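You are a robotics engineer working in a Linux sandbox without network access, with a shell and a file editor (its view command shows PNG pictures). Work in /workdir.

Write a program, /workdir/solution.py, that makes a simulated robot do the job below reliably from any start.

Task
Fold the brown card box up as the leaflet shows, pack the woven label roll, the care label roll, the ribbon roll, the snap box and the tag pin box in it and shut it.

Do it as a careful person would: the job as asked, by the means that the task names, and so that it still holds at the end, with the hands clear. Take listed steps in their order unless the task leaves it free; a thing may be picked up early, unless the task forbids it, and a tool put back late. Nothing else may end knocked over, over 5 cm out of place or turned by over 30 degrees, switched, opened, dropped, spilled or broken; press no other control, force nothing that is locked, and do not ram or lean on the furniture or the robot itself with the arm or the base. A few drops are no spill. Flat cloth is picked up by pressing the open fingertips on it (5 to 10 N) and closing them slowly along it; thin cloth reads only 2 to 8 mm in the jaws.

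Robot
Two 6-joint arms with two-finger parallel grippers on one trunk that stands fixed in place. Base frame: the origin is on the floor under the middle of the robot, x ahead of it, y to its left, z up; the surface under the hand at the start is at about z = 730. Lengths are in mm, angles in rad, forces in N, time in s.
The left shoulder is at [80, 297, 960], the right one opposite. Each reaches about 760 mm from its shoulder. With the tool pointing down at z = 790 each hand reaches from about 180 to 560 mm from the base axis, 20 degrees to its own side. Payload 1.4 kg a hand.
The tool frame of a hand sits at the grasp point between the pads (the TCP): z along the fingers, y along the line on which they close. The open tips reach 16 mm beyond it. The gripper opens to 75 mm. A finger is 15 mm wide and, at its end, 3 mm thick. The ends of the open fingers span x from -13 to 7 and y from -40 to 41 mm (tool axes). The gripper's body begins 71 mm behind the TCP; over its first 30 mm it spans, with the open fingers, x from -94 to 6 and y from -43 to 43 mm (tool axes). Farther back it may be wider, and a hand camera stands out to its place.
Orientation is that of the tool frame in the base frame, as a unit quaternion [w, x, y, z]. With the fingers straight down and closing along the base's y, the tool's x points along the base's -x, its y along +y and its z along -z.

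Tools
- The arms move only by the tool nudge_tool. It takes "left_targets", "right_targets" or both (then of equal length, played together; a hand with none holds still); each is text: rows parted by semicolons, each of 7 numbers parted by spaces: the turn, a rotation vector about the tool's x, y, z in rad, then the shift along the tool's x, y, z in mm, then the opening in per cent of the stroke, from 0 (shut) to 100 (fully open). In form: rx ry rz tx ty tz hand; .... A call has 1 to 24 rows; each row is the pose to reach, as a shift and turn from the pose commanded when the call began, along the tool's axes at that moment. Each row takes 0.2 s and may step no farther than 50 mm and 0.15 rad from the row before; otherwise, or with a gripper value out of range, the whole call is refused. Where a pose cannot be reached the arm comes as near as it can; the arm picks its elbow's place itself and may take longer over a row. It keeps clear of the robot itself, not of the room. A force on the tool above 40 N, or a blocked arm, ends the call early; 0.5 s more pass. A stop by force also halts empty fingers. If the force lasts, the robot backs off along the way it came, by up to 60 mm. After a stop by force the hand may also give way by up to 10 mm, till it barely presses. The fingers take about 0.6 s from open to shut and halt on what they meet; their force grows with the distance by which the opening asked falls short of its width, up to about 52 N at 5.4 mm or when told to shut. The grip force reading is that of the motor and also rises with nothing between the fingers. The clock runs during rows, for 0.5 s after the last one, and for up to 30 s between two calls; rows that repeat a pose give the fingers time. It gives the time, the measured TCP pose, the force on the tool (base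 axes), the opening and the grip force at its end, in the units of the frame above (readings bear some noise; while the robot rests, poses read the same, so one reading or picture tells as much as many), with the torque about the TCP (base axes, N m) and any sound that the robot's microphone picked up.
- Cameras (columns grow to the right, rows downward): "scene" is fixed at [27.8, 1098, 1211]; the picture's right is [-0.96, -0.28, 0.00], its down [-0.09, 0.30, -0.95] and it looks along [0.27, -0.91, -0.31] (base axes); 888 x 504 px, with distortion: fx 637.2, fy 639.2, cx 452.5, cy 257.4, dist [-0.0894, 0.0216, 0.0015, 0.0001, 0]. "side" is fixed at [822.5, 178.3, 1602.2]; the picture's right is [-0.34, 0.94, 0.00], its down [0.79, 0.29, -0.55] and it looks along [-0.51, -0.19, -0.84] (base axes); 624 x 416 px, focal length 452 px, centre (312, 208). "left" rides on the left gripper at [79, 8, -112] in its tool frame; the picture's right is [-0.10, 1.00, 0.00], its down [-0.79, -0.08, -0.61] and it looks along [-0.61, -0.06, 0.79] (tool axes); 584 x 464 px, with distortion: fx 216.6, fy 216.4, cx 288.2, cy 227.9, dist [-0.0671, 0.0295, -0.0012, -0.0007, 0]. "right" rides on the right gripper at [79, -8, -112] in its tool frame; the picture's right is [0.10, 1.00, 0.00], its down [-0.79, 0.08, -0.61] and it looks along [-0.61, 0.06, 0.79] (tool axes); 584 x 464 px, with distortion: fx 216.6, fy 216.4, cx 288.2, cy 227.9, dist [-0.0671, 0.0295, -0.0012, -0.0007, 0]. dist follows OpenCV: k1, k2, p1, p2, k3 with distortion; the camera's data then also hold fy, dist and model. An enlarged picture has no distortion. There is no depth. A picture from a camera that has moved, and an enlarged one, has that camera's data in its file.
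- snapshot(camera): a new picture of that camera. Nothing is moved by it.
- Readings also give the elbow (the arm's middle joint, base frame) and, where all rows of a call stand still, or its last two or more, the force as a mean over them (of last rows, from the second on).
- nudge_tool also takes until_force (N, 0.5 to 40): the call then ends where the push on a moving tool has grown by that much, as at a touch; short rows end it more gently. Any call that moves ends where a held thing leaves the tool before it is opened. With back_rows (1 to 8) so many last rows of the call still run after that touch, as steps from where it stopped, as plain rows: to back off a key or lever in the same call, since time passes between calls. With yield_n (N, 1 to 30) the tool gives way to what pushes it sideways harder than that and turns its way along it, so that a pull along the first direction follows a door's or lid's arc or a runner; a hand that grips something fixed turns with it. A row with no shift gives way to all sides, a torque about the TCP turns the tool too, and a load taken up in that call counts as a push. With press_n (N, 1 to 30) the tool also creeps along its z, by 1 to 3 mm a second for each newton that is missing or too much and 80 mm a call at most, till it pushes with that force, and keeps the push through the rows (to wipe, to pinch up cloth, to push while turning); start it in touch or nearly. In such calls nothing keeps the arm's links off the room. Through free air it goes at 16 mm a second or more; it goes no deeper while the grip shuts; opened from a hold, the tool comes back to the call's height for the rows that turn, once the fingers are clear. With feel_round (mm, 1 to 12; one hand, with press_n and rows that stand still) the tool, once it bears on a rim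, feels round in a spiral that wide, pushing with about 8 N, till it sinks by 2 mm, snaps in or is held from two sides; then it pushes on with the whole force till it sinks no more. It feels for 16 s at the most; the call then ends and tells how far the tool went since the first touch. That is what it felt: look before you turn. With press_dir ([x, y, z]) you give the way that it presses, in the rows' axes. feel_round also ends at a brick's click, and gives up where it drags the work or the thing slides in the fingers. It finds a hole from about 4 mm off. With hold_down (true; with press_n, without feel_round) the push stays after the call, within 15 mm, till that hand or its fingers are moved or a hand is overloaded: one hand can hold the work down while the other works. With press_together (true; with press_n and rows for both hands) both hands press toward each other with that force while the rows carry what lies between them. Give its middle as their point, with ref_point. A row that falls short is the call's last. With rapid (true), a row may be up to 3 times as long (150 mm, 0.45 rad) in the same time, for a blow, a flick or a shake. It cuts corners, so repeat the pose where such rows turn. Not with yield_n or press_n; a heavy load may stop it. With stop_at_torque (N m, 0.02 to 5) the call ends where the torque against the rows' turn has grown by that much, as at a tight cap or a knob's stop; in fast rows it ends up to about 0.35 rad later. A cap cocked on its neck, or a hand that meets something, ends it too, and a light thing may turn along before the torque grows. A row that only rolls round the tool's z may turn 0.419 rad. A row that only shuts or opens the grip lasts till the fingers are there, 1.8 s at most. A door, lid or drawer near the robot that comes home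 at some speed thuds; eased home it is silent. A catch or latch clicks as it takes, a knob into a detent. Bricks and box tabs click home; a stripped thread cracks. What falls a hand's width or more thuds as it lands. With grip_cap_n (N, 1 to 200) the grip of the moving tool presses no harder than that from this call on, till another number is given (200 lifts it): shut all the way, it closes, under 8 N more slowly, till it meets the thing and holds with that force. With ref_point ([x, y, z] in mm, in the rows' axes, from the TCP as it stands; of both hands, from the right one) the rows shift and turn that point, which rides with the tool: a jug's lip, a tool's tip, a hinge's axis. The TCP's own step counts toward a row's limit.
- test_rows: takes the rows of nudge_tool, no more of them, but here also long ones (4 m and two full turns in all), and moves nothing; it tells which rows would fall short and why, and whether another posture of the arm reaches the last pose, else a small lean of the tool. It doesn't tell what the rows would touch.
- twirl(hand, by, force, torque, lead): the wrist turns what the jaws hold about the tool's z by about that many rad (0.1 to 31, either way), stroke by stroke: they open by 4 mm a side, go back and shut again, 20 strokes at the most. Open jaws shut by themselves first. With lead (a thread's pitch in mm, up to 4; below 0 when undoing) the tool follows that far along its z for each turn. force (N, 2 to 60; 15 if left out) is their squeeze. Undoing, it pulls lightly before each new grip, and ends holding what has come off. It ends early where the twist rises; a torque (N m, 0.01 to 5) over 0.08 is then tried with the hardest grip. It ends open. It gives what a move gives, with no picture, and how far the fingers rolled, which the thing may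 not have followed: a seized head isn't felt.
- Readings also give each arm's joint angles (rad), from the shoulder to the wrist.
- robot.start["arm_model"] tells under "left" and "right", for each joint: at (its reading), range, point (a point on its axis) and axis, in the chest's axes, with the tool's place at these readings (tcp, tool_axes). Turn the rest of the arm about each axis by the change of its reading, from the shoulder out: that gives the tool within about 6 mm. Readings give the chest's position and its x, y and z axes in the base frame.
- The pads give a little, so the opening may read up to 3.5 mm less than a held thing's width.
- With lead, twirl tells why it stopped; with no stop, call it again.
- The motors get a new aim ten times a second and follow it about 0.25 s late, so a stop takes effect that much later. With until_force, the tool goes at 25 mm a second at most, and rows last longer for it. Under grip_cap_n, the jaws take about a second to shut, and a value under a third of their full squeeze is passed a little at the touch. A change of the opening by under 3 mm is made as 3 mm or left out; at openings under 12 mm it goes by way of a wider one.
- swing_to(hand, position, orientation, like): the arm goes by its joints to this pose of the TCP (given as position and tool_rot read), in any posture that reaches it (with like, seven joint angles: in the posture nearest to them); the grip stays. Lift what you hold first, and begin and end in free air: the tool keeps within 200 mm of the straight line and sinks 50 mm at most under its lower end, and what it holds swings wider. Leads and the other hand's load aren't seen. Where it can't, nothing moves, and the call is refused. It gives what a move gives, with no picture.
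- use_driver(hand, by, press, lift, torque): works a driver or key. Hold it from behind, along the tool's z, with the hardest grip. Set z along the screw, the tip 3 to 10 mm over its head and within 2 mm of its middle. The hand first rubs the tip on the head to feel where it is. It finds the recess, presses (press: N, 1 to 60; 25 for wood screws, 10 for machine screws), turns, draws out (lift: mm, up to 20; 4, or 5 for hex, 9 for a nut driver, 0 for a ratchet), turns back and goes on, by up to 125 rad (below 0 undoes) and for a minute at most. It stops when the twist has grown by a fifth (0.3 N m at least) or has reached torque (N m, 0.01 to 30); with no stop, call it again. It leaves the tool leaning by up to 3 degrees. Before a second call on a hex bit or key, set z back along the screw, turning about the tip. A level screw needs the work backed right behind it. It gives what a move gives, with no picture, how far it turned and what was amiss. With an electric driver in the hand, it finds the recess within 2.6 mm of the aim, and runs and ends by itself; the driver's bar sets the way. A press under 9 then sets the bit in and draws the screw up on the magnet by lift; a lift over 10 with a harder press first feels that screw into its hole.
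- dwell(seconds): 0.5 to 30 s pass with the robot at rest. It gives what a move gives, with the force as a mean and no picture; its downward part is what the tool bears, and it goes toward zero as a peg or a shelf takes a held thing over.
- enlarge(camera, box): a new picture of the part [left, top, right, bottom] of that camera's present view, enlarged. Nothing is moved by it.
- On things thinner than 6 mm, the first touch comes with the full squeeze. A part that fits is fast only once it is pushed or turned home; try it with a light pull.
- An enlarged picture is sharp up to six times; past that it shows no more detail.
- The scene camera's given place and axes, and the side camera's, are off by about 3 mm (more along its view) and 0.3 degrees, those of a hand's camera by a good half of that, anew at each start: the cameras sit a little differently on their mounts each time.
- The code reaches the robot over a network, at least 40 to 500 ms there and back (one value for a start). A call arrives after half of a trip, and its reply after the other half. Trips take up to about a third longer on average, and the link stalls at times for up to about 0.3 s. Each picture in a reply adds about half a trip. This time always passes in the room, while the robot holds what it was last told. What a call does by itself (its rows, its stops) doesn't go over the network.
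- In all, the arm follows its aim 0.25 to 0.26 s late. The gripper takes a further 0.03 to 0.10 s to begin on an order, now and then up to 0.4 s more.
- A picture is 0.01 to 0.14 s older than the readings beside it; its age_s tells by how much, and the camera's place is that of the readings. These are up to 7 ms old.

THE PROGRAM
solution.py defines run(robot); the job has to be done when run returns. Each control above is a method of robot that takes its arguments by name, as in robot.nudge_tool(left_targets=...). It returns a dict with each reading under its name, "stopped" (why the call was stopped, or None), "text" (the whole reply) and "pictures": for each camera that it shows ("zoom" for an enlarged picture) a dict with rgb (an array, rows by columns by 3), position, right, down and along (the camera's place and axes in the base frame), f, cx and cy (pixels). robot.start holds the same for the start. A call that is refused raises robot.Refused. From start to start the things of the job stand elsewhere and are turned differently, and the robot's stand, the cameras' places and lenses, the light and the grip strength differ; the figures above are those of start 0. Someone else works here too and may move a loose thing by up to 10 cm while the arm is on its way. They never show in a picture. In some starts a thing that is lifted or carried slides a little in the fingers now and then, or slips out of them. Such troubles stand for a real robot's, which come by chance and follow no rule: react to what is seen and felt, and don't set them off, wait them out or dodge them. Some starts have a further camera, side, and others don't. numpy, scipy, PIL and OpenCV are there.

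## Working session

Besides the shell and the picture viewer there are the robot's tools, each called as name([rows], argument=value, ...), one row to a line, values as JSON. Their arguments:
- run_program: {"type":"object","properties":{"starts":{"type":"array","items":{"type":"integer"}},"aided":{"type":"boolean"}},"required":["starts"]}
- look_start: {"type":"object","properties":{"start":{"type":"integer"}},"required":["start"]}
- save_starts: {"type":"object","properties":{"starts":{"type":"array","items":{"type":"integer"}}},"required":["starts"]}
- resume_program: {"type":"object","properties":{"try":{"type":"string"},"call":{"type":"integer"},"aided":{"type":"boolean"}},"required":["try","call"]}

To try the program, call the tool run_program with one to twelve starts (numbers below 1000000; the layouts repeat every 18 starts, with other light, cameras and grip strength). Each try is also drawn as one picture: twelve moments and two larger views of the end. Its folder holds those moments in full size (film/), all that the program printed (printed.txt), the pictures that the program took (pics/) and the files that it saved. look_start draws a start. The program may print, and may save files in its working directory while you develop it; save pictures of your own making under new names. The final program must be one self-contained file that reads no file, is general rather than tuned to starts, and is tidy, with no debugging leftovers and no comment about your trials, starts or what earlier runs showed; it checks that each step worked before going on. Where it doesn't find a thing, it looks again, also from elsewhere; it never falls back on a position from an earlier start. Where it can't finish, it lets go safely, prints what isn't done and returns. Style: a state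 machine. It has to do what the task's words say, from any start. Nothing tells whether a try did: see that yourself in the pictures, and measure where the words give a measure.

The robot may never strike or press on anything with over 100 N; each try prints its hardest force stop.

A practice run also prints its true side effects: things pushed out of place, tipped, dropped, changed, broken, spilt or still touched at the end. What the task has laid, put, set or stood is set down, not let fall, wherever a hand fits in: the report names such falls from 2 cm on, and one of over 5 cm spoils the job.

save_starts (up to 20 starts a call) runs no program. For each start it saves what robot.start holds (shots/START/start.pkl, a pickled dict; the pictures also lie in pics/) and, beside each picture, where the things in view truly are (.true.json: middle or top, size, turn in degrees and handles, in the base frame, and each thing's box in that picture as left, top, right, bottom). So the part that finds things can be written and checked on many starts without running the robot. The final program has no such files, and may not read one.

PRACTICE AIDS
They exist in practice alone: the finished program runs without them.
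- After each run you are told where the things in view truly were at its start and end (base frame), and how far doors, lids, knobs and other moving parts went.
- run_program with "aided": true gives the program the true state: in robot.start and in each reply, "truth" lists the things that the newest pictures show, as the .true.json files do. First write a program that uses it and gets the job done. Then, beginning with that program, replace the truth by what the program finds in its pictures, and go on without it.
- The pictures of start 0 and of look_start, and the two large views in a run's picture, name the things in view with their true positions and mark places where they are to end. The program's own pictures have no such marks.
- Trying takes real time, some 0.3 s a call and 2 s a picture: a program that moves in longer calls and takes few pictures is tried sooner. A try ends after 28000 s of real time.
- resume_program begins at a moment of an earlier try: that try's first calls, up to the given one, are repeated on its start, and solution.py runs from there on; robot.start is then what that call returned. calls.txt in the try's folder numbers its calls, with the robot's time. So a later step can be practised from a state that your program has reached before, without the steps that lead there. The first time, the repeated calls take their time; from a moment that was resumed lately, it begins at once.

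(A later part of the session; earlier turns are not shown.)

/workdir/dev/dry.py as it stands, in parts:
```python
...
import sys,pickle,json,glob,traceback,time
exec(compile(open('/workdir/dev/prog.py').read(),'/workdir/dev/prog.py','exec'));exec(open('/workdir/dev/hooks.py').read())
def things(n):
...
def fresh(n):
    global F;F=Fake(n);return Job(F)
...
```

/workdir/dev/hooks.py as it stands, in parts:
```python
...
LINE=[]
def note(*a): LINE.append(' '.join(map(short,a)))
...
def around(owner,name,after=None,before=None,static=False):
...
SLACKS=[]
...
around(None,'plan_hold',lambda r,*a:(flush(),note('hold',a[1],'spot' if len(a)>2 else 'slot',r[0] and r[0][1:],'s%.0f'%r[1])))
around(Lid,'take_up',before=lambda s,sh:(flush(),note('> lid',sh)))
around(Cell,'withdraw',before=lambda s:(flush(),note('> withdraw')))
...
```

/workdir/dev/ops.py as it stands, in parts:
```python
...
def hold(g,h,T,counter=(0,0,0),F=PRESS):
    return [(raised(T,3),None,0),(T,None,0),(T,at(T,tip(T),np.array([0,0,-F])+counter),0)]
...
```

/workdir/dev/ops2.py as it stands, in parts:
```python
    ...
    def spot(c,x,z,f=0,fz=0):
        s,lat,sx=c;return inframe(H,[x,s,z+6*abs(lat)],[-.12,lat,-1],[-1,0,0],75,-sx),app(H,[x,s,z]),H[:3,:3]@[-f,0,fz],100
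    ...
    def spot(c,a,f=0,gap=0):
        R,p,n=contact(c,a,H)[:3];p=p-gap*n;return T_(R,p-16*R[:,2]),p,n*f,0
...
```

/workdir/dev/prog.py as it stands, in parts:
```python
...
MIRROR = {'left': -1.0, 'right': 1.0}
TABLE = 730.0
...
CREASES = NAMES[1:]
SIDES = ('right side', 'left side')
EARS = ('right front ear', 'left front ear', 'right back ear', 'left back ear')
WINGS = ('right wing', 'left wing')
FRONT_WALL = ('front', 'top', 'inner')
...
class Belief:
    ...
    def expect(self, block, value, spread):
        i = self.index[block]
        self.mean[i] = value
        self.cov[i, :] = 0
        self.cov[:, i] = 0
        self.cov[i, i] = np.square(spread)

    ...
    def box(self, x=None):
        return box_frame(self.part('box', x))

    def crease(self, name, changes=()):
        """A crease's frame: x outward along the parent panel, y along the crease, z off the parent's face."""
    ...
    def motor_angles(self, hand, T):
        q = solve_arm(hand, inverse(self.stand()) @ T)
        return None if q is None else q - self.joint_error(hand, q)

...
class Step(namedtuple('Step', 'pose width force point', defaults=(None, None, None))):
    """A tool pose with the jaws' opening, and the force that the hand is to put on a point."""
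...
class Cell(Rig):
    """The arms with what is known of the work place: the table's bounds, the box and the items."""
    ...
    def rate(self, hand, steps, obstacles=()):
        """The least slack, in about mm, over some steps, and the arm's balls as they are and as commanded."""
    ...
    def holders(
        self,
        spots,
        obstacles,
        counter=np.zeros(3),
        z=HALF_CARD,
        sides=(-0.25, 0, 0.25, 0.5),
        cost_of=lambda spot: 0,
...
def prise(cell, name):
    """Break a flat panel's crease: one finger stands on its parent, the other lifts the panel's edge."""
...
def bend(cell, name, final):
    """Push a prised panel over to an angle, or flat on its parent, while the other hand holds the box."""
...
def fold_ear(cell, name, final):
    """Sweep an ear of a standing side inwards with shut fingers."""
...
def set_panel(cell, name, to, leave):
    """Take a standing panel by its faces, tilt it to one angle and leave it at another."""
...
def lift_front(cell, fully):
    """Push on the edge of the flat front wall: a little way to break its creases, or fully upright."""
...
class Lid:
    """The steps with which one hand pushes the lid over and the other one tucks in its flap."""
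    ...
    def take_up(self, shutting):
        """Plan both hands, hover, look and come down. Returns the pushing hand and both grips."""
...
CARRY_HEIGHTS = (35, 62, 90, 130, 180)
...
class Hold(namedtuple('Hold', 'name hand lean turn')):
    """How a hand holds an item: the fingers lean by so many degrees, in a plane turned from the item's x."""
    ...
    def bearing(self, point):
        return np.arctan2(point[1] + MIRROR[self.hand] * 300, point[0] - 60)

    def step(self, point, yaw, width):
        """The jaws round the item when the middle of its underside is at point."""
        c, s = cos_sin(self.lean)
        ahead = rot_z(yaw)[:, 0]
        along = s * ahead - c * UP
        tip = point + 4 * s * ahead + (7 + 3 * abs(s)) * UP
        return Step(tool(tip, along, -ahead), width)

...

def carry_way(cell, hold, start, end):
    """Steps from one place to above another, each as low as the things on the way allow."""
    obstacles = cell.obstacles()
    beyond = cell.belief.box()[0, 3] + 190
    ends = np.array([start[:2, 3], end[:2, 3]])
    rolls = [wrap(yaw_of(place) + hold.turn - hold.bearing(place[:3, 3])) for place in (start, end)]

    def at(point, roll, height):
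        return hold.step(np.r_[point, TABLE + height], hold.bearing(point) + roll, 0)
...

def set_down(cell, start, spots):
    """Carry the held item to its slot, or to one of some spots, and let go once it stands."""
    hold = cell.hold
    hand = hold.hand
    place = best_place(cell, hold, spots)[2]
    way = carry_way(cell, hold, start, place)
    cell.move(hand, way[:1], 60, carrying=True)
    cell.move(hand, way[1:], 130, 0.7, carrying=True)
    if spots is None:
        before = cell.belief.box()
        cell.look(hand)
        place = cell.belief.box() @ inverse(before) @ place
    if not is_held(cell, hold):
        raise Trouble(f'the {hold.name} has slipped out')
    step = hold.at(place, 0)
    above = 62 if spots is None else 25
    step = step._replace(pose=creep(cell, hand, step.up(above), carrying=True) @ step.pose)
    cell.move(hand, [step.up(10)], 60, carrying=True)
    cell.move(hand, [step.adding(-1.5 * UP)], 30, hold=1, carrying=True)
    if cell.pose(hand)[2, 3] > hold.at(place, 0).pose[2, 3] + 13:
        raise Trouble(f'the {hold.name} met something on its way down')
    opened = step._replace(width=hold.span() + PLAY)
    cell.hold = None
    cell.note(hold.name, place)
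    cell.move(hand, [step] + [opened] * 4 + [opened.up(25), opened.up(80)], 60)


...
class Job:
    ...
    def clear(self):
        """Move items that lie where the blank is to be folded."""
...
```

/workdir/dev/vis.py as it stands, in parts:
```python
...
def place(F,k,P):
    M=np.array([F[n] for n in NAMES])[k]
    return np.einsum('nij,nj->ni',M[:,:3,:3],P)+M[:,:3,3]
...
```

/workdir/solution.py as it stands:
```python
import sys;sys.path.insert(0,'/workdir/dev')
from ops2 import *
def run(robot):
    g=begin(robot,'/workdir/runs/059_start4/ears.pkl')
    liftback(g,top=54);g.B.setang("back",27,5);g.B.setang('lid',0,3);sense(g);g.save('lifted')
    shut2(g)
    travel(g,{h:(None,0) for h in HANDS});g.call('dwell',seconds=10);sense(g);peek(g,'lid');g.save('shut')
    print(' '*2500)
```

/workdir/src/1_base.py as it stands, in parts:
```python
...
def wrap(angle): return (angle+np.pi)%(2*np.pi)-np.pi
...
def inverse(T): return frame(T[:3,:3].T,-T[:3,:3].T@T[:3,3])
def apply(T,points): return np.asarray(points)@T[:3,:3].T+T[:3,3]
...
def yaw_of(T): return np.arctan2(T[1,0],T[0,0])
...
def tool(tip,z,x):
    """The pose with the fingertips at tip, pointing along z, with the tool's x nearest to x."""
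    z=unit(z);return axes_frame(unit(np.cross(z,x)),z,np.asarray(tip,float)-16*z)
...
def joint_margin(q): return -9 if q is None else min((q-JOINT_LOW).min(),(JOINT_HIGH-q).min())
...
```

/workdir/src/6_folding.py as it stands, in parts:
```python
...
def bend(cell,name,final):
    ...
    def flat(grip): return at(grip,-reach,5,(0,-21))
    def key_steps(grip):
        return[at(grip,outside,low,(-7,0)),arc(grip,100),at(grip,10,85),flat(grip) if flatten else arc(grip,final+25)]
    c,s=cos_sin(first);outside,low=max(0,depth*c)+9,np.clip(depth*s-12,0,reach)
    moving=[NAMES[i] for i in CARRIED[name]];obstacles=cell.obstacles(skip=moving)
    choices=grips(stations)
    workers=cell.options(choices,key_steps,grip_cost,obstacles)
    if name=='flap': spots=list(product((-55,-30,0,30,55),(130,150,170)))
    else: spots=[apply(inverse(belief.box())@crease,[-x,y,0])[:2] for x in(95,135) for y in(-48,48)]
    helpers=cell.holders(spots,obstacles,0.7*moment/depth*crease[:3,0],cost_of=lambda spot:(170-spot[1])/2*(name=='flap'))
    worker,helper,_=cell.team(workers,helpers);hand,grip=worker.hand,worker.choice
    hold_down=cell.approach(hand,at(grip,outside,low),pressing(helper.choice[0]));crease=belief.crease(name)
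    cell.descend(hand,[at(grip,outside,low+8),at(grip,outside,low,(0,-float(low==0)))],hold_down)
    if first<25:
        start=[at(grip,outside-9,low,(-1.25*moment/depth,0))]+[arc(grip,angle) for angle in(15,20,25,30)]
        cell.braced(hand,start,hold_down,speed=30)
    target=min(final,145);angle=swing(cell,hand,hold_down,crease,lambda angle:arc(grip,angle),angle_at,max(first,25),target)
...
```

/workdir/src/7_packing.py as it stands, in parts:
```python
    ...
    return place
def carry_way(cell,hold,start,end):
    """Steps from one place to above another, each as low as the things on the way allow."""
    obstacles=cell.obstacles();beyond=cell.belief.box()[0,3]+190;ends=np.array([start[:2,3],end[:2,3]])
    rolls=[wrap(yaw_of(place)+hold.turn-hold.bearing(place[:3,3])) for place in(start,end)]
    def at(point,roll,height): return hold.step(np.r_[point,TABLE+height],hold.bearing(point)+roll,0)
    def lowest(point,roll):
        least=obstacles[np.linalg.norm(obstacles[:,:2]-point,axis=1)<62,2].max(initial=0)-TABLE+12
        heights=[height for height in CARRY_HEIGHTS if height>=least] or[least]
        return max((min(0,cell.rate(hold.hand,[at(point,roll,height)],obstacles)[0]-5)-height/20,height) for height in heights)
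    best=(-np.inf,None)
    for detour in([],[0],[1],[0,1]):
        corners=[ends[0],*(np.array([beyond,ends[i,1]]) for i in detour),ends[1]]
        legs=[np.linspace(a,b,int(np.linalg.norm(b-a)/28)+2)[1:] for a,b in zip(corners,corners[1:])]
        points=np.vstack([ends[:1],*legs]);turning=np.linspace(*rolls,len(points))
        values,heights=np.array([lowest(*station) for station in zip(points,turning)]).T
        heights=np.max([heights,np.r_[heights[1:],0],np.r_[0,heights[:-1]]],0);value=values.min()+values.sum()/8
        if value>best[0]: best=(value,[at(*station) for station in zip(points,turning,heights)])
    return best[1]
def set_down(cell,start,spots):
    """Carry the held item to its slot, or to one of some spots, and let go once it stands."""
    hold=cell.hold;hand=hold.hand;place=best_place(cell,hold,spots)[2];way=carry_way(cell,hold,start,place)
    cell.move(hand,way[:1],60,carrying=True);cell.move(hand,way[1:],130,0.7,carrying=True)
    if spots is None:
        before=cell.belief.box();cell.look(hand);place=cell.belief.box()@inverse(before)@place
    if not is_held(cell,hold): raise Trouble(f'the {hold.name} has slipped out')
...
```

```bash
cd /workdir; cat > dev/sub.py <<'EOF'
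import glob
def sub(k,a,b,n=1):
    f=glob.glob(f'/workdir/src/{k}_*.py')[0] if isinstance(k,int) else k
    s=open(f).read();assert a in s,(f,a);open(f,'w').write(s.replace(a,b,n))
def between(k,a,z,b):
    f=glob.glob(f'/workdir/src/{k}_*.py')[0] if isinstance(k,int) else k
    s=open(f).read();i=s.index(a);j=s.index(z,i) if z else len(s);open(f,'w').write(s[:i]+b+s[j:])
EOF
cat > e.sh <<'EOF'
#!/bin/bash
# edit src with python on stdin (sub/between available), then rebuild
cd /workdir; python3 -c "exec(open('dev/sub.py').read());import sys;exec(sys.stdin.read())" && python3 build.py "$@"
EOF
chmod +x e.sh; ./e.sh <<'EOF'
sub(5,"    def watch(self","""    def viewpoint(self,hand,tip,lean):
        \"\"\"A pose to look from, with the fingers leaning ahead (a tangent) by lean or as much as they must.\"\"\"
        for ahead in np.arange(lean,1.3,0.1):
            pose=tool(tip,[ahead,0,-1],[-1,0,0]);q=self.belief.motor_angles(hand,pose)
            if joint_margin(q)>0.06 and q[2]>0.5: break
        return Step(pose,0)
    def watch(self""")
sub(5,"goals[hand]=Step(tool([x+38,y,TABLE+height-134],[-0.1,0,-1],[-1,0,0]),0)","goals[hand]=self.viewpoint(hand,[x+38,y,TABLE+height-134],-0.1)")
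sub(7,"Step(tool([x,-MIRROR[hand]*sideways,height],[lean,0,-1],[-1,0,0]),0)","cell.viewpoint(hand,[x,-MIRROR[hand]*sideways,height],lean)")
sub(5,"self.right_bound=-470.0","self.right_bound=-560.0")
sub(8,"cell.near_edge+160","cell.near_edge+152")
EOF
python3 dev/dry.py 4 2>&1 | cut -c1-170 | awk '!s[$0]++'
```

```text
2823 lines; long: [929, 1054]
> search = ()
hold ribbon roll spot (left,31,2.62) s12
> pick_up (ribbon roll,left,31,2.62)
> set_down [576 24 730 z 0.0 0.0]
> slide_box [411.3  15.    3.2] L s25 ((0,-140),left,0,0,9) R s25 ((0,200),right,0,0,9) gap173
> prise right side R s25 (0,0,1) = True
> bend right side 170 R s25 (25,0,1) L s20 ([449 72 747 z -0.2 -0.4],4) gap10
> slide_box [365.   15.    3.2] L s25 ((0,-140),left,0,0,9) R s25 ((0,200),right,0,0,9) gap186
> prise left side L s25 (25,-0.15,1) = True
> bend left side 170 L s25 (25,-0.3,1) R s7 ([328 -44 747 z 0.2 0.5],7.3) gap23
> fold_ear right front ear 140 L s25 (R,0.4,17.1) R s25 ([378 -134 749 z 0.0 0.0],0.65) gap36
> fold_ear left front ear 140 L s20 (R,0.4,9.08) R s25 ([378 -134 749 z 0.0 0.0],0) gap74
> fold_ear right back ear 160 R s25 (R,0,18) L s25 ([357 110 749 z 0.0 -0.0],0) gap41
> fold_ear left back ear 160 R s25 (R,0,19.8) L s25 ([357 110 749 z 0.0 -0.0],0) gap36
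> lift_front False L s25 (0,0,1) R s25 ([369 -30 749 z 0.0 0.0],1.3) gap45
> lift_front True L s25 (0,0,1) R s25 ([366 -37 747 z 0.2 0.5],6.65) gap35
> roll_front L s25 (0,0,1) R s23 ([333 -31 748 z -0.0 0.3],5.3) gap42 = True
> slide_box [411.3  15.    3.2] L s25 ((0,-20),left,0,0,6) R s25 ((0,200),right,0,0,12) gap46
> prise right wing R s25 (0,0,1) = True
> bend right wing 170 R s25 (0,-0.15,-1) L s14 ([462 -98 747 z 0.2 -0.5],6) gap32
> slide_box [365.   15.    3.2] L s25 ((0,-20),left,0,0,6) R s25 ((0,200),right,0,0,12) gap48
> prise left wing R s25 (0,0,1) = True
> bend left wing 170 R s25 (-26,0,1) L s24 ([330 -107 747 z 0.2 -0.4],4.65) gap40
> prise flap R s25 (0,0,-1) = True
> bend flap 95 R s25 (55,0,-1) L s13 ([326 -130 746 z -0.1 -0.6],19.3) gap31
> lift_back R s24 (left wing,-15,-1) L s25 ([330 40 749 z 0.2 -0.2],2.65) gap40
> lid False R s25 (30,0,-1) L s25 (0,0,-1) gap116
hold woven label roll slot (right,0,6.02) s14
> pick_up (woven label roll,right,0,6.02)
> set_down [491 -284 730 z 0.0 0.0] None
hold care label roll slot (right,24,1.57) s-4
hold care label roll spot (right,24,1.57) s13
> pick_up (care label roll,right,24,1.57)
> set_down [602 -163 730 z 0.0 0.0]
hold care label roll slot (right,0,0) s14
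> pick_up (care label roll,right,0,0)
pack: the right hand cannot reach [ 514. -206.  933.]
> set_down [559 -245 730 z 0.0 0.0] None
> withdraw
> set_down [559 -245 835 z 0.0 0.0] None
> set_down [559 -245 835 z 0.0 0.0]
hold care label roll slot (right,0,5.76) s14
> pick_up (care label roll,right,0,5.76)
> set_down [439 -305 730 z 0.0 0.0] None
hold ribbon roll slot (left,8,2.62) s15
> pick_up (ribbon roll,left,8,2.62)
> set_down [544 205 730 z 0.0 0.0] None
hold snap box slot (left,47,4.71) s-23
hold snap box spot (left,47,4.71) s-3
> pick_up (snap box,left,47,4.71)
> set_down [693 242 730 z 0.0 0.0]
hold snap box slot (left,16,4.71) s14
> pick_up (snap box,left,16,4.71)
> set_down [559 205 730 z 0.0 0.0] None
hold tag pin box slot (left,24,1.57) s13
> pick_up (tag pin box,left,24,1.57)
> set_down [600 123 730 z 0.0 0.0] None
> lid True R s25 (0,0.3,-1) L s-10 (40,0,-1) gap83
== 4: calls 434 rows 2757 pics 115 cpu 24 edge 259
```

```bash
cd /workdir; ./e.sh <<'EOF'
between(7,"def carry_way(","def set_down(",'''def carry_way(cell,hold,start,end):
    """Steps from one place to above another, each as low as the things on the way allow."""
    obstacles=cell.obstacles();beyond=cell.belief.box()[0,3]+185;ends=np.array([start[:2,3],end[:2,3]])
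    rolls=[wrap(yaw_of(place)+hold.turn-hold.bearing(place[:3,3])) for place in(start,end)]
    def at(point,roll,lean,height):
        return hold._replace(lean=lean).step(np.r_[point,TABLE+height],hold.bearing(point)+roll,0)
    def value_of(step): return min(0,cell.rate(hold.hand,[step],obstacles)[0]-6)-(step.pose[2,3]-TABLE)/25
    def lowest(point,roll,lean):
        least=obstacles[np.linalg.norm(obstacles[:,:2]-point,axis=1)<62,2].max(initial=0)-TABLE+12
        heights=[height for height in CARRY_HEIGHTS if height>=least] or[least]
        return max(heights,key=lambda height:value_of(at(point,roll,lean,height)))
    best=(-np.inf,None)
    for(more_roll,lean),detour in product(((0,hold.lean),(0,20),(0.8,20),(-0.8,20)),([],[0],[1],[0,1])):
        corners=[ends[0],*(np.array([beyond,ends[i,1]]) for i in detour),ends[1]]
        legs=[np.linspace(a,b,int(np.linalg.norm(b-a)/28)+2)[1:] for a,b in zip(corners,corners[1:])]
        points=np.vstack([ends[:1],*legs]);midway=np.minimum(1,1.6*np.sin(np.linspace(0,np.pi,len(points))))
        stations=list(zip(points,np.linspace(*rolls,len(points))+midway*more_roll,hold.lean+midway*(lean-hold.lean)))
        heights=[lowest(*station) for station in stations]
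        steps=[at(*station,max(heights[max(0,i-1):i+2])) for i,station in enumerate(stations)]
        values=[value_of(step) for step in steps];value=min(values)+sum(values)/10
        if value>best[0]: best=(value,steps)
        if min(values)>-3.6: break
    return best[1]
''')
sub(6,"for x in(95,135) for y in(-48,48)]","for x in(95,130,165) for y in(-50,50)]")
sub('dev/hooks.py',"around(Lid,","around(None,'carry_way',lambda r,c,h,*a:note('way n%d zmax%.0f s%.0f'%(len(r),max(s.pose[2,3] for s in r)-753,c.rate(h.hand,r,c.obstacles())[0]),'to',a[1]))\naround(Lid,")
EOF
cat > dev/scan.py <<'EOF'
"""python3 dev/scan.py yaw part: planner slack for each op over box poses"""
import sys;A=sys.argv[1:];sys.argv=sys.argv[:1];__name__='x';exec(open('/workdir/dev/dry.py').read())
class Done(Exception): pass
def stop(*a,**k): raise Done
Cell.travel=stop;flush=lambda:LINE.clear()
def ops(near,far):
    a={}
    def st(**k): a.update({x.replace('_',' '):v for x,v in k.items()})
    for s in(near,far):
        yield s[0]+'Sp',dict(a),lambda c:prise(c,s+' side');a[s+' side']=8
        yield s[0]+'Sb',dict(a),lambda c:bend(c,s+' side',170);a[s+' side']=87
    for e in EARS:
        yield ''.join(w[0] for w in e.split()),dict(a),lambda c:fold_ear(c,e,140 if'front'in e else 160);a[e]=80 if'front'in e else 94
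    for s in(near,far): yield s[0]+'Set',dict(a),lambda c:set_panel(c,s+' side',95,90)
    yield'lift',dict(a),lambda c:lift_front(c,True);st(front=45,top=5)
    yield'roll',dict(a),roll_front;st(front=89,top=86,inner=93)
    for s in(near,far):
        yield s[0]+'Wp',dict(a),lambda c:prise(c,s+' wing');a[s+' wing']=8
        yield s[0]+'Wb',dict(a),lambda c:bend(c,s+' wing',170);a[s+' wing']=94
    yield'Fp',dict(a),lambda c:prise(c,'flap');st(flap=8)
    yield'Fb',dict(a),lambda c:bend(c,'flap',95);st(flap=65)
    yield'lb',dict(a),lift_back;st(back=27)
    yield'rb',dict(a),lambda c:Lid(c).take_up(False);st(back=46)
    yield'shut',dict(a),lambda c:Lid(c).take_up(True)
poses=eval(A[0]);only=A[1].split(',') if len(A)>1 else None;head=True
for x,y,yaw in poses:
    j=fresh(4);c=j.cell;c.near_edge=200;c.far_bound=700;c.left_bound=260;c.right_bound=-430;row=[];names=[]
    for n,a,f in ops(*(('right','left') if np.cos(np.radians(yaw))<0 else('left','right'))):
        if only and n not in only: continue
        c.belief.expect('box',[x,y,np.radians(yaw)],1);c.belief.expect('creases',[a.get(k,0) for k in CREASES],1);SLACKS.clear()
        try: f(c)
        except Done: v=min(SLACKS)
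        except Trouble: v=-99
        row.append('%4.0f'%v);names.append('%4s'%n)
    if head: print(' '*12,*names);head=False
    print('%4d%4d%4d'%(x,y,yaw),*row,flush=True)
EOF
export OMP_NUM_THREADS=1 OPENBLAS_NUM_THREADS=1; (python3 dev/scan.py "product((340,365,390,415,440),(-15,15,45),(175,))" > /tmp/a.txt 2>&1; python3 dev/scan.py "product((340,365,390,415,440),(15,),(195,))" >> /tmp/a.txt 2>&1) & python3 dev/scan.py "product((340,365,390,415,440),(-15,15,45,75),(185,))" > /tmp/b.txt 2>&1; wait; cat /tmp/a.txt /tmp/b.txt
```

```text
2837 lines; long: [929, 1054]
              rSp  rSb  lSp  lSb  rfe  lfe  rbe  lbe rSet lSet lift roll  rWp  rWb  lWp  lWb   Fp   Fb   lb   rb shut
 340 -15 175   -8  -99   25   -6   13   19   17   12   21   25   12   14  -99  -99   25   10   25    8   13   25   -2
 340  15 175   -9  -99   25   -5   14   24    6   25   21   25   11   13  -99  -99   25   14   25   11   14   25   -2
 340  45 175  -11  -99   23    9    4   25    9   17   21   25   13   11  -99  -99   25   -3   25    9   17   25   -2
 365 -15 175   10    7   25    4   25   25   25   25   25   25   15   17    1    5   25   13   25   11   13   25   -1
 365  15 175   10    7   19    5   22   25   25   12   25   25   14   23    1    5   25   20   25   13   17   25   -1
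 365  45 175    8    7   25   18    8   15   20   22   25   25   14   11    1    4   25    3   25   12   14   25   -2
 390 -15 175   24    9   12    5   25   25   25   25   25   25   16   13   23   11   25   10   25   10   12   25   -1
 390  15 175   25   10    3   13   24   25   20   12   25   25   15   17   23   13   25   17   25   10   20   25   -1
 390  45 175   25   11    9   20   15   24   18   18   25   25   18   12   24    1   25   12   25    9    8   25   -1
 415 -15 175   25    8   10  -99   25   25   25   16   25   23   12   18   25    3   25   23   25    9    8   25   -0
 415  15 175   25    9    7   -0   25   25   25   17   25   23   16   16   25   12   25   15   25   12   12   25   -0
 415  45 175   25    9   13   10   25   22   25   25   25   23   21   12   25   19   24   13   25   15    9   25   -1
 440 -15 175   25    8  -99   -1   25   25   25   13   25   13   12   15   25    8   25   16   25   13    8   25    0
 440  15 175   25    9  -99  -99   25   24   25   20   25    4   13   21   25    7   24   13   25   15   12   25    0
 440  45 175   25    9    3  -99   12   15   25   25   25   10   22   13   25   13   25   13   25    3   11   25   -0
              rSp  rSb  lSp  lSb  rfe  lfe  rbe  lbe rSet lSet lift roll  rWp  rWb  lWp  lWb   Fp   Fb   lb   rb shut
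 340  15 195    2   -7   25   13   -3   25   17   24   24   25   11   15   22   18   25   12   25    5   21   25   -3
 365  15 195   22    7   25    8   25   25   25   24   25   25   12   12   25   17   25   13   25    5   12   25   -3
 390  15 195   25   19   25    9   25   25   24   13   25   25   12   14   25   17   15   -2   25    2   21   25   -2
 415  15 195   25   11   25   10   25   25   12   22   25   23   11   18   25   14  -99  -99   25    4   10   25   -2
 440  15 195   25   10    6  -99   25   25   25   25   25   25   10   20   25    9  -99  -99   25    2   12   25   -1
              rSp  rSb  lSp  lSb  rfe  lfe  rbe  lbe rSet lSet lift roll  rWp  rWb  lWp  lWb   Fp   Fb   lb   rb shut
 340 -15 185   -9  -99   25   -5   12   21   21   25   21   25   14   18   -9    9   25   14   25   12   23   25   -2
 340  15 185   -8  -99   25   -6   16   20   23   12   21   25   14   17   -7   15   25   13   25    2   20   25   -2
 340  45 185   -8  -99   25   -7    9   23   25   22   21   25   12   10   -6   16   25   17   25    2   15   25   -3
 340  75 185   -7  -99   25    1   -3   21   17   18   21   25   -7    3   -1    8   25   23   25    4    7   25   -3
 365 -15 185   10    7   19    5   22   20   25   25   25   25   17   20   12   15   25   13   25   12   13   25   -2
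 365  15 185   10    7   25    4   25   24   25   15   25   25   15   23   14    7   25   19   25   11   20   25   -2
 365  45 185   10    5   24    5   18   24   20   20   25   25   13   11   15    9   25   14   25   11   15   25   -2
 365  75 185   10    7   25    7    1   11   25   13   25   25   -7    4   15   19   25   24   25   11    9   25   -2
 390 -15 185   25   10    3   13   12   25   25   16   25   25   18   14   25   10   25   13   25   12   14   25   -1
 390  15 185   24    9   12    5   25   25   23   21   25   25   17   13   25    6   25   19   25   12   11   25   -2
 390  45 185   24    7   24   12   20   21   24   15   25   25   15   11   25    6   25   13   25   12   14   25   -2
 390  75 185   24   22   24    9    9   11   22   12   25   25   -7    4   25   11   25   12   25    9    7   25   -2
 415 -15 185   25    9    7   -0   13   25   25   25   25   23   18   18   25   12   25   12   25    5   14   25   -1
 415  15 185   25    8   10  -99   25   25   25   25   25   23   18   18   25   12   25   11   25   12   11   25   -1
 415  45 185   25    5   20    4   25   13   25   25   25   25   14   12   25    5   24   11   25    4   15   25   -1
 415  75 185   25   11   15   11   13   20   25   13   25   25   -7    4   25   11   24   14   25    8    7   25   -1
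 440 -15 185   25    9  -99  -99   25   25   25   25   25    8   17   15   25   -1   11   -5   25    8   11   25   -0
 440  15 185   25    8  -99   -1   25   25   25   25   25   13   15   12   25   12    7  -10   25   10   10   25   -1
 440  45 185   25   12   -1    6   20   17   25   25   25   21   15   12   25    4    6  -99   25   12   19   23   -1
 440  75 185   25   11    3   13   24   23   24   25   25   24   -7    5   25   11   -2  -99   25    3    9   25   -1
```

```bash
cd /workdir; ./e.sh <<'EOF'
sub(6,"for x in(95,130,165) for y in(-50,50)]","for x in(95,130,165) for y in(-85,-50,50,85)]")
sub(6,"""    if name=='flap': spots=list(product((-55,-30,0,30,55),(130,150,170)))
    else: spots=[apply(inverse(belief.box())@crease,[-x,y,0])[:2] for x in(95,130,165) for y in(-85,-50,50,85)]
    helpers=cell.holders(spots,obstacles,0.7*moment/depth*crease[:3,0],cost_of=lambda spot:(170-spot[1])/2*(name=='flap'))
""","""    if name=='flap': spots={(x,y):(170-y)/2 for x in(-55,-30,0,30,55) for y in(130,150,170)}
    else:
        sideways={-50:0,50:0,**({-85:12,85:12} if name in SIDES else{})}
        spots={tuple(apply(inverse(belief.box())@crease,[-x,y,0])[:2]):cost for x in(95,130,165) for y,cost in sideways.items()}
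    helpers=cell.holders(spots,obstacles,0.7*moment/depth*crease[:3,0],cost_of=spots.get)
""")
sub(5,"workers[:12]","workers[:24]")
EOF
export OMP_NUM_THREADS=1 OPENBLAS_NUM_THREADS=1; python3 dev/scan.py "product((365,390,415,440),(-15,15,45),(178,))" rSb,lSb,rWb,lWb,Fb > /tmp/a.txt 2>&1 & python3 dev/scan.py "product((365,390,415,440),(-15,15,45),(188,))" rSb,lSb,rWb,lWb,Fb > /tmp/b.txt 2>&1; wait; paste /tmp/a.txt /tmp/b.txt
```

```text
2835 lines; long: [929, 1054]
              rSb  lSb  rWb  lWb   Fb	              rSb  lSb  rWb  lWb   Fb
 365 -15 178    7   14   12   19   11	 365 -15 188   10   12   16   12   12
 365  15 178    8    9   11   11    5	 365  15 188    6   11   15   17   12
 365  45 178    8    9   13   21    6	 365  45 188    4   11   25   14   12
 390 -15 178   13   11    5   16    8	 390 -15 188   10   17   11   12    6
 390  15 178    9    8   10   17    7	 390  15 188   15   11   14   12    5
 390  45 178   10   15   12   19    8	 390  45 188   23   11    7   15   12
 415 -15 178   12    3   12   13    6	 415 -15 188   10  -99    8   10    4
 415  15 178   13   10   11   21    9	 415  15 188    9    1    7    7   11
 415  45 178   10   17   13   17   12	 415  45 188   13   11   13    4    4
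 440 -15 178   12   -7    8   12    9	 440 -15 188    9  -99   -2  -99    8
 440  15 178   11  -99   20   13   12	 440  15 188   13  -99   13  -99    8
 440  45 178   10  -99   12   15   15	 440  45 188   12    1    5  -99    6
```

```bash
cd /workdir; ./e.sh <<'EOF'
sub(8,"np.array([x,15,np.radians(185)])","np.array([x,25,np.radians(184)])")
sub(8,"min(-15,cell.left_bound-290),np.radians(-5)","min(-25,cell.left_bound-290),np.radians(-4)")
sub(8,"max(365,cell.near_edge+70)","max(370,cell.near_edge+70)")
EOF
cat > dev/dryall.sh <<'EOF'
export OMP_NUM_THREADS=1 OPENBLAS_NUM_THREADS=1; cd /workdir
seq 0 17 | xargs -P2 -I{} sh -c 'python3 dev/dry.py {} > /tmp/dry{}.txt 2>&1'
for n in $(seq 0 17); do echo "$(tail -1 /tmp/dry$n.txt) carries $(grep -c '> pick_up' /tmp/dry$n.txt) slides $(grep -c '> slide' /tmp/dry$n.txt)"; grep -E 'ROUTE|GIVEUP|Error|^[a-z]+: | s-|gap1[0-9]\b|gap2[0-2]\b' /tmp/dry$n.txt | grep -vE '^hold.*slot|lid True.* s-[1-3] ' | awk '!s[$0]++' | cut -c1-140 | head -${1:-4}; done
EOF
bash dev/dryall.sh
```

```text
2835 lines; long: [929, 1054]
== 0: calls 422 rows 2688 pics 112 cpu 27 edge 144 carries 9 slides 4
> lid True R s25 (0,0.3,-1) L s-10 (40,0,-1) gap83
== 1: calls 440 rows 2791 pics 117 cpu 26 edge 228 carries 10 slides 4
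> lid True R s25 (0,0.3,-1) L s-10 (40,0,-1) gap83
== 2: calls 399 rows 2566 pics 111 cpu 25 edge 265 carries 7 slides 4
> lid True R s25 (0,0.3,-1) L s-10 (40,0,-1) gap83
== 3: calls 414 rows 2680 pics 113 cpu 25 edge 275 carries 8 slides 4
> lid True R s25 (0,0.3,-1) L s-10 (40,0,-1) gap83
== 4: calls 396 rows 2566 pics 108 cpu 25 edge 259 carries 7 slides 4
hold snap box spot (left,47,4.71) s-3
> lid True R s25 (0,0.3,-1) L s-10 (40,0,-1) gap83
== 5: calls 442 rows 2855 pics 117 cpu 27 edge 173 carries 10 slides 4
hold snap box spot (left,37,4.71) s-0
> lid True R s25 (0,0.3,-1) L s-10 (40,0,-1) gap83
== 6: calls 423 rows 2718 pics 112 cpu 26 edge 132 carries 9 slides 4
> lid True R s25 (0,0.3,-1) L s-10 (40,0,-1) gap83
== 7: calls 441 rows 2802 pics 117 cpu 25 edge 304 carries 10 slides 4
> lid True R s25 (0,0.3,-1) L s-10 (40,0,-1) gap83
== 8: calls 441 rows 2822 pics 117 cpu 28 edge 205 carries 10 slides 4
> lid True R s25 (0,0.3,-1) L s-10 (40,0,-1) gap83
== 9: calls 427 rows 2707 pics 115 cpu 27 edge 236 carries 9 slides 4
> lid True R s25 (0,0.3,-1) L s-10 (40,0,-1) gap83
== 10: calls 54 rows 238 pics 31 cpu 1 edge 297 carries 1 slides 0
clear: no way to move the snap box was found
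hold snap box spot (left,16,3.14) s-101
hold snap box spot (left,24,3.14) s-102
GIVEUP could not move the snap box aside
== 11: calls 399 rows 2588 pics 111 cpu 26 edge 223 carries 7 slides 4
> lid True L s25 (0,-0.3,1) R s-10 (-40,0,1) gap83
== 12: calls 429 rows 2724 pics 115 cpu 27 edge 297 carries 9 slides 4
hold ribbon roll spot (right,47,4.97) s-2
hold snap box spot (left,47,1.57) s-8
> lid True R s25 (0,0.3,-1) L s-10 (40,0,-1) gap83
== 13: calls 78 rows 406 pics 35 cpu 2 edge 133 carries 2 slides 0
clear: no way to move the snap box was found
hold snap box spot (right,16,0) s-42
hold snap box spot (left,37,0) s-0
clear: no way to move the ribbon roll was found
== 14: calls 441 rows 2789 pics 117 cpu 30 edge 236 carries 10 slides 4
> lid True R s25 (0,0.3,-1) L s-10 (40,0,-1) gap83
== 15: calls 515 rows 3157 pics 125 cpu 32 edge 326 carries 14 slides 4
> bend flap 95 R s25 (-55,0,-1) L s6 ([463 -132 746 z -0.0 -0.6],9.3) gap22
pack: the right hand cannot reach [457. -23. 933.]
> set_down [491 -305 730 z 0.0 0.0] None way n13 zmax180 s-99 to [453 5 733 z 0.0 0.0]
> set_down [491 -305 835 z 0.0 -0.0] None way n13 zmax180 s-99 to [453 5 733 z 0.0 0.0]
== 16: calls 428 rows 2755 pics 115 cpu 32 edge 238 carries 9 slides 4
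> lid True R s25 (0,0.3,-1) L s-10 (40,0,-1) gap83
== 17: calls 412 rows 2667 pics 113 cpu 31 edge 148 carries 8 slides 4
> lid True R s25 (0,0.3,-1) L s-10 (40,0,-1) gap83
```

```bash
cd /workdir; for n in 13 10 15 1 7; do echo == $n; grep -E '^hold|set_down|^[a-z]+: ' /tmp/dry$n.txt | sed -E 's/ z -?0.0 -?0.0//g; s/ (label roll|roll|box)//; s/> set_down/  /' | awk '!s[$0]++' | head -24 | cut -c1-100| paste -sd' ' | sed 's/hold/\nhold/g'; done
```

```text
== 13

hold tag pin spot (right,24,4.71) s13    [499 50 730] way n13 zmax35 s22 to [540 -275 730] clear: no way to move the snap was found 
hold snap spot (right,16,0) s-42 
hold snap spot (left,37,0) s-0    [470 -67 730] way n8 zmax34 s7 to [585 70 730] clear: no way to move the ribbon was found 
hold ribbon spot (left,16,0.785) s-41 
hold ribbon spot (left,16,0.524) s-41 
hold ribbon spot (right,24,2.09) s-22 
hold ribbon spot (right,24,2.36) s-22 
hold ribbon spot (left,16,1.05) s-41 
hold ribbon spot (right,16,2.88) s-42
== 10

hold care spot (right,24,3.93) s13    [598 -217 730] way n6 zmax35 s25 to [537 -335 730] clear: no way to move the snap was found 
hold snap spot (left,16,3.14) s-101 
hold snap spot (left,24,3.14) s-102
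== 15

hold care spot (right,37,5.5) s11    [622 -61 730] way n11 zmax34 s25 to [596 -335 730] 
hold woven spot (right,0,0.524) s16    [568 -239 730] way n5 zmax35 s25 to [491 -305 730] 
hold woven slot (right,0,0.524) s14 pack: the right hand cannot reach [457. -23. 933.]    [491 -305 730] None way n13 zmax180 s-99 to [453 5 733]    [491 -305 835] None way n13 zmax180 s-99 to [453 5 733]    [491 -305 835] way n2 zmax35 s25 to [491 -305 730] 
hold woven slot (right,0,0.262) s14 pack: the right hand cannot reach [457. -22. 933.]    [491 -305 835] way n5 zmax35 s25 to [431 -245 730] 
hold woven slot (right,0,6.02) s14    [431 -245 730] None way n10 zmax180 s15 to [453 5 733] 
hold care slot (right,16,5.5) s-0 
hold care spot (right,24,5.5) s13    [596 -335 730] way n5 zmax35 s25 to [506 -305 730] 
hold care slot (right,0,5.76) s14    [506 -305 730] None way n14 zmax180 s25 to [342 -3 733] 
hold ribbon slot (left,42,6.02) s11    [673 123 730] None way n12 zmax60 s25 to [398 -1 733] 
hold snap slot (left,37,3.14) s-14 
hold snap spot (left,47,3.14) s10    [687 231 730] way n5 zmax32 s23 to [596 250 730]
== 1

hold care spot (right,31,5.24) s12    [565 -11 730] way n9 zmax34 s25 to [585 -215 730] 
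hold ribbon spot (left,24,5.76) s13    [514 71 730] way n6 zmax35 s25 to [585 160 730] 
hold woven spot (right,0,1.83) s16    [483 -118 730] way n8 zmax35 s23 to [480 -305 730] 
hold woven slot (right,0,1.83) s14    [480 -305 730] None way n13 zmax180 s3 to [428 5 733] 
hold care slot (right,16,5.24) s-0 
hold care spot (right,16,5.24) s13    [585 -215 730] way n5 zmax35 s15 to [555 -305 730] 
hold care slot (right,0,0.524) s14    [555 -305 730] None way n15 zmax180 s19 to [316 -3 733] 
hold ribbon slot (left,24,5.76) s13    [585 160 730] None way n11 zmax62 s25 to [372 -1 733] 
hold snap slot (left,16,1.57) s14    [567 251 730] None way n13 zmax62 s25 to [330 49 733] 
hold tag pin slot (left,42,0) s-17 
hold tag pin spot (left,42,0) s6    [640 373 730] way n5 zmax33 s15 to [570 310 730] 
hold tag pin slot (left,0,4.71) s12    [570 310 730] None way n12 zmax62 s18 to [406 55 733]
== 7

hold tag pin spot (right,42,4.71) s10    [632 -18 730] way n14 zmax33 s19 to [514 -350 730] 
hold snap spot (left,24,0) s1    [524 220 730] way n5 zmax35 s5 to [619 220 730] 
hold woven slot (left,47,1.31) s6    [641 102 730] None way n10 zmax59 s22 to [431 5 733] 
hold care slot (right,24,5.5) s-2 
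hold care spot (right,24,5.5) s13    [599 -294 730] way n5 zmax35 s25 to [589 -200 730] 
hold care slot (right,16,5.24) s-0 
hold care spot (right,31,5.5) s12    [589 -200 730] way n5 zmax34 s25 to [499 -230 730] 
hold care slot (right,0,5.24) s7    [499 -230 730] None way n16 zmax180 s25 to [319 -3 733] 
hold ribbon slot (right,37,3.93) s4    [630 -89 730] None way n13 zmax61 s15 to [375 -1 733] 
hold snap slot (left,24,0) s-10 
hold snap spot (left,31,0) s5    [619 220 730] way n5 zmax34 s18 to [529 190 730] 
hold snap slot (left,0,4.71) s14    [529 190 730] None way n10 zmax62 s25 to [334 49 733] 
hold tag pin slot (right,16,4.71) s14    [514 -350 730] None way n16 zmax180 s25 to [410 55 733]
```

```bash
cd /workdir; cat > /tmp/t.py <<'EOF'
import sys;sys.argv=sys.argv[:1];__name__='x';exec(open('/workdir/dev/dry.py').read())
j=fresh(4);c=j.cell;c.near_edge=200;c.far_bound=700;c.left_bound=260;c.right_bound=-430
a=dict.fromkeys(SIDES+EARS+FRONT_WALL+WINGS,90);a.update(flap=65,back=46)
c.belief.expect('box',[370,25,np.radians(184)],1);c.belief.expect('creases',[a.get(k,0) for k in CREASES],1)
ob=c.obstacles();print(ob.max(0),ob.min(0));h=Hold('care label roll','right',0,0)
for x in(545,570):
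  for lean in(10,20,30):
    for roll in(-.8,-.4,0,.4,.8):
        print(x,lean,roll,[int(min(c.rate('right',[h._replace(lean=lean).step(np.r_[x,y,TABLE+z],h.bearing([x,y])+roll,0)],ob)[0] for y in range(-300,1,25))) for z in(35,62,90,110,130)])
EOF
python3 /tmp/t.py | paste - - 
```

```text
[475.1  98.2 886.7] [ 267.6 -164.3  739.6]	545 10 -0.8 [-99, -99, -99, -99, -99]
545 10 -0.4 [-99, -99, -99, -99, -99]	545 10 0 [-99, -99, -99, -99, -99]
545 10 0.4 [-99, -99, -99, -99, -99]	545 10 0.8 [-99, -99, -99, -99, -99]
545 20 -0.8 [-99, -99, -99, -99, -99]	545 20 -0.4 [-12, -99, -99, -99, -99]
545 20 0 [-17, -5, -99, -99, -99]	545 20 0.4 [-14, -99, -99, -99, -99]
545 20 0.8 [-99, -99, -99, -99, -99]	545 30 -0.8 [-20, -17, 5, 4, -6]
545 30 -0.4 [-22, -13, 8, 24, 19]	545 30 0 [-22, -13, 8, 25, 25]
545 30 0.4 [-16, -17, 7, 24, 19]	545 30 0.8 [9, 9, 9, 4, -6]
570 10 -0.8 [-99, -99, -99, -99, -99]	570 10 -0.4 [-99, -99, -99, -99, -99]
570 10 0 [-99, -99, -99, -99, -99]	570 10 0.4 [-99, -99, -99, -99, -99]
570 10 0.8 [-99, -99, -99, -99, -99]	570 20 -0.8 [-99, -99, -99, -99, -99]
570 20 -0.4 [-99, -99, -99, -99, -99]	570 20 0 [-99, -99, -99, -99, -99]
570 20 0.4 [-99, -99, -99, -99, -99]	570 20 0.8 [-99, -99, -99, -99, -99]
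570 30 -0.8 [-18, -99, -99, -99, -99]	570 30 -0.4 [-21, -13, 8, 4, -5]
570 30 0 [-22, -13, 9, 13, 7]	570 30 0.4 [-16, 11, 10, 4, -5]
570 30 0.8 [-8, -99, -99, -99, -99]	
```

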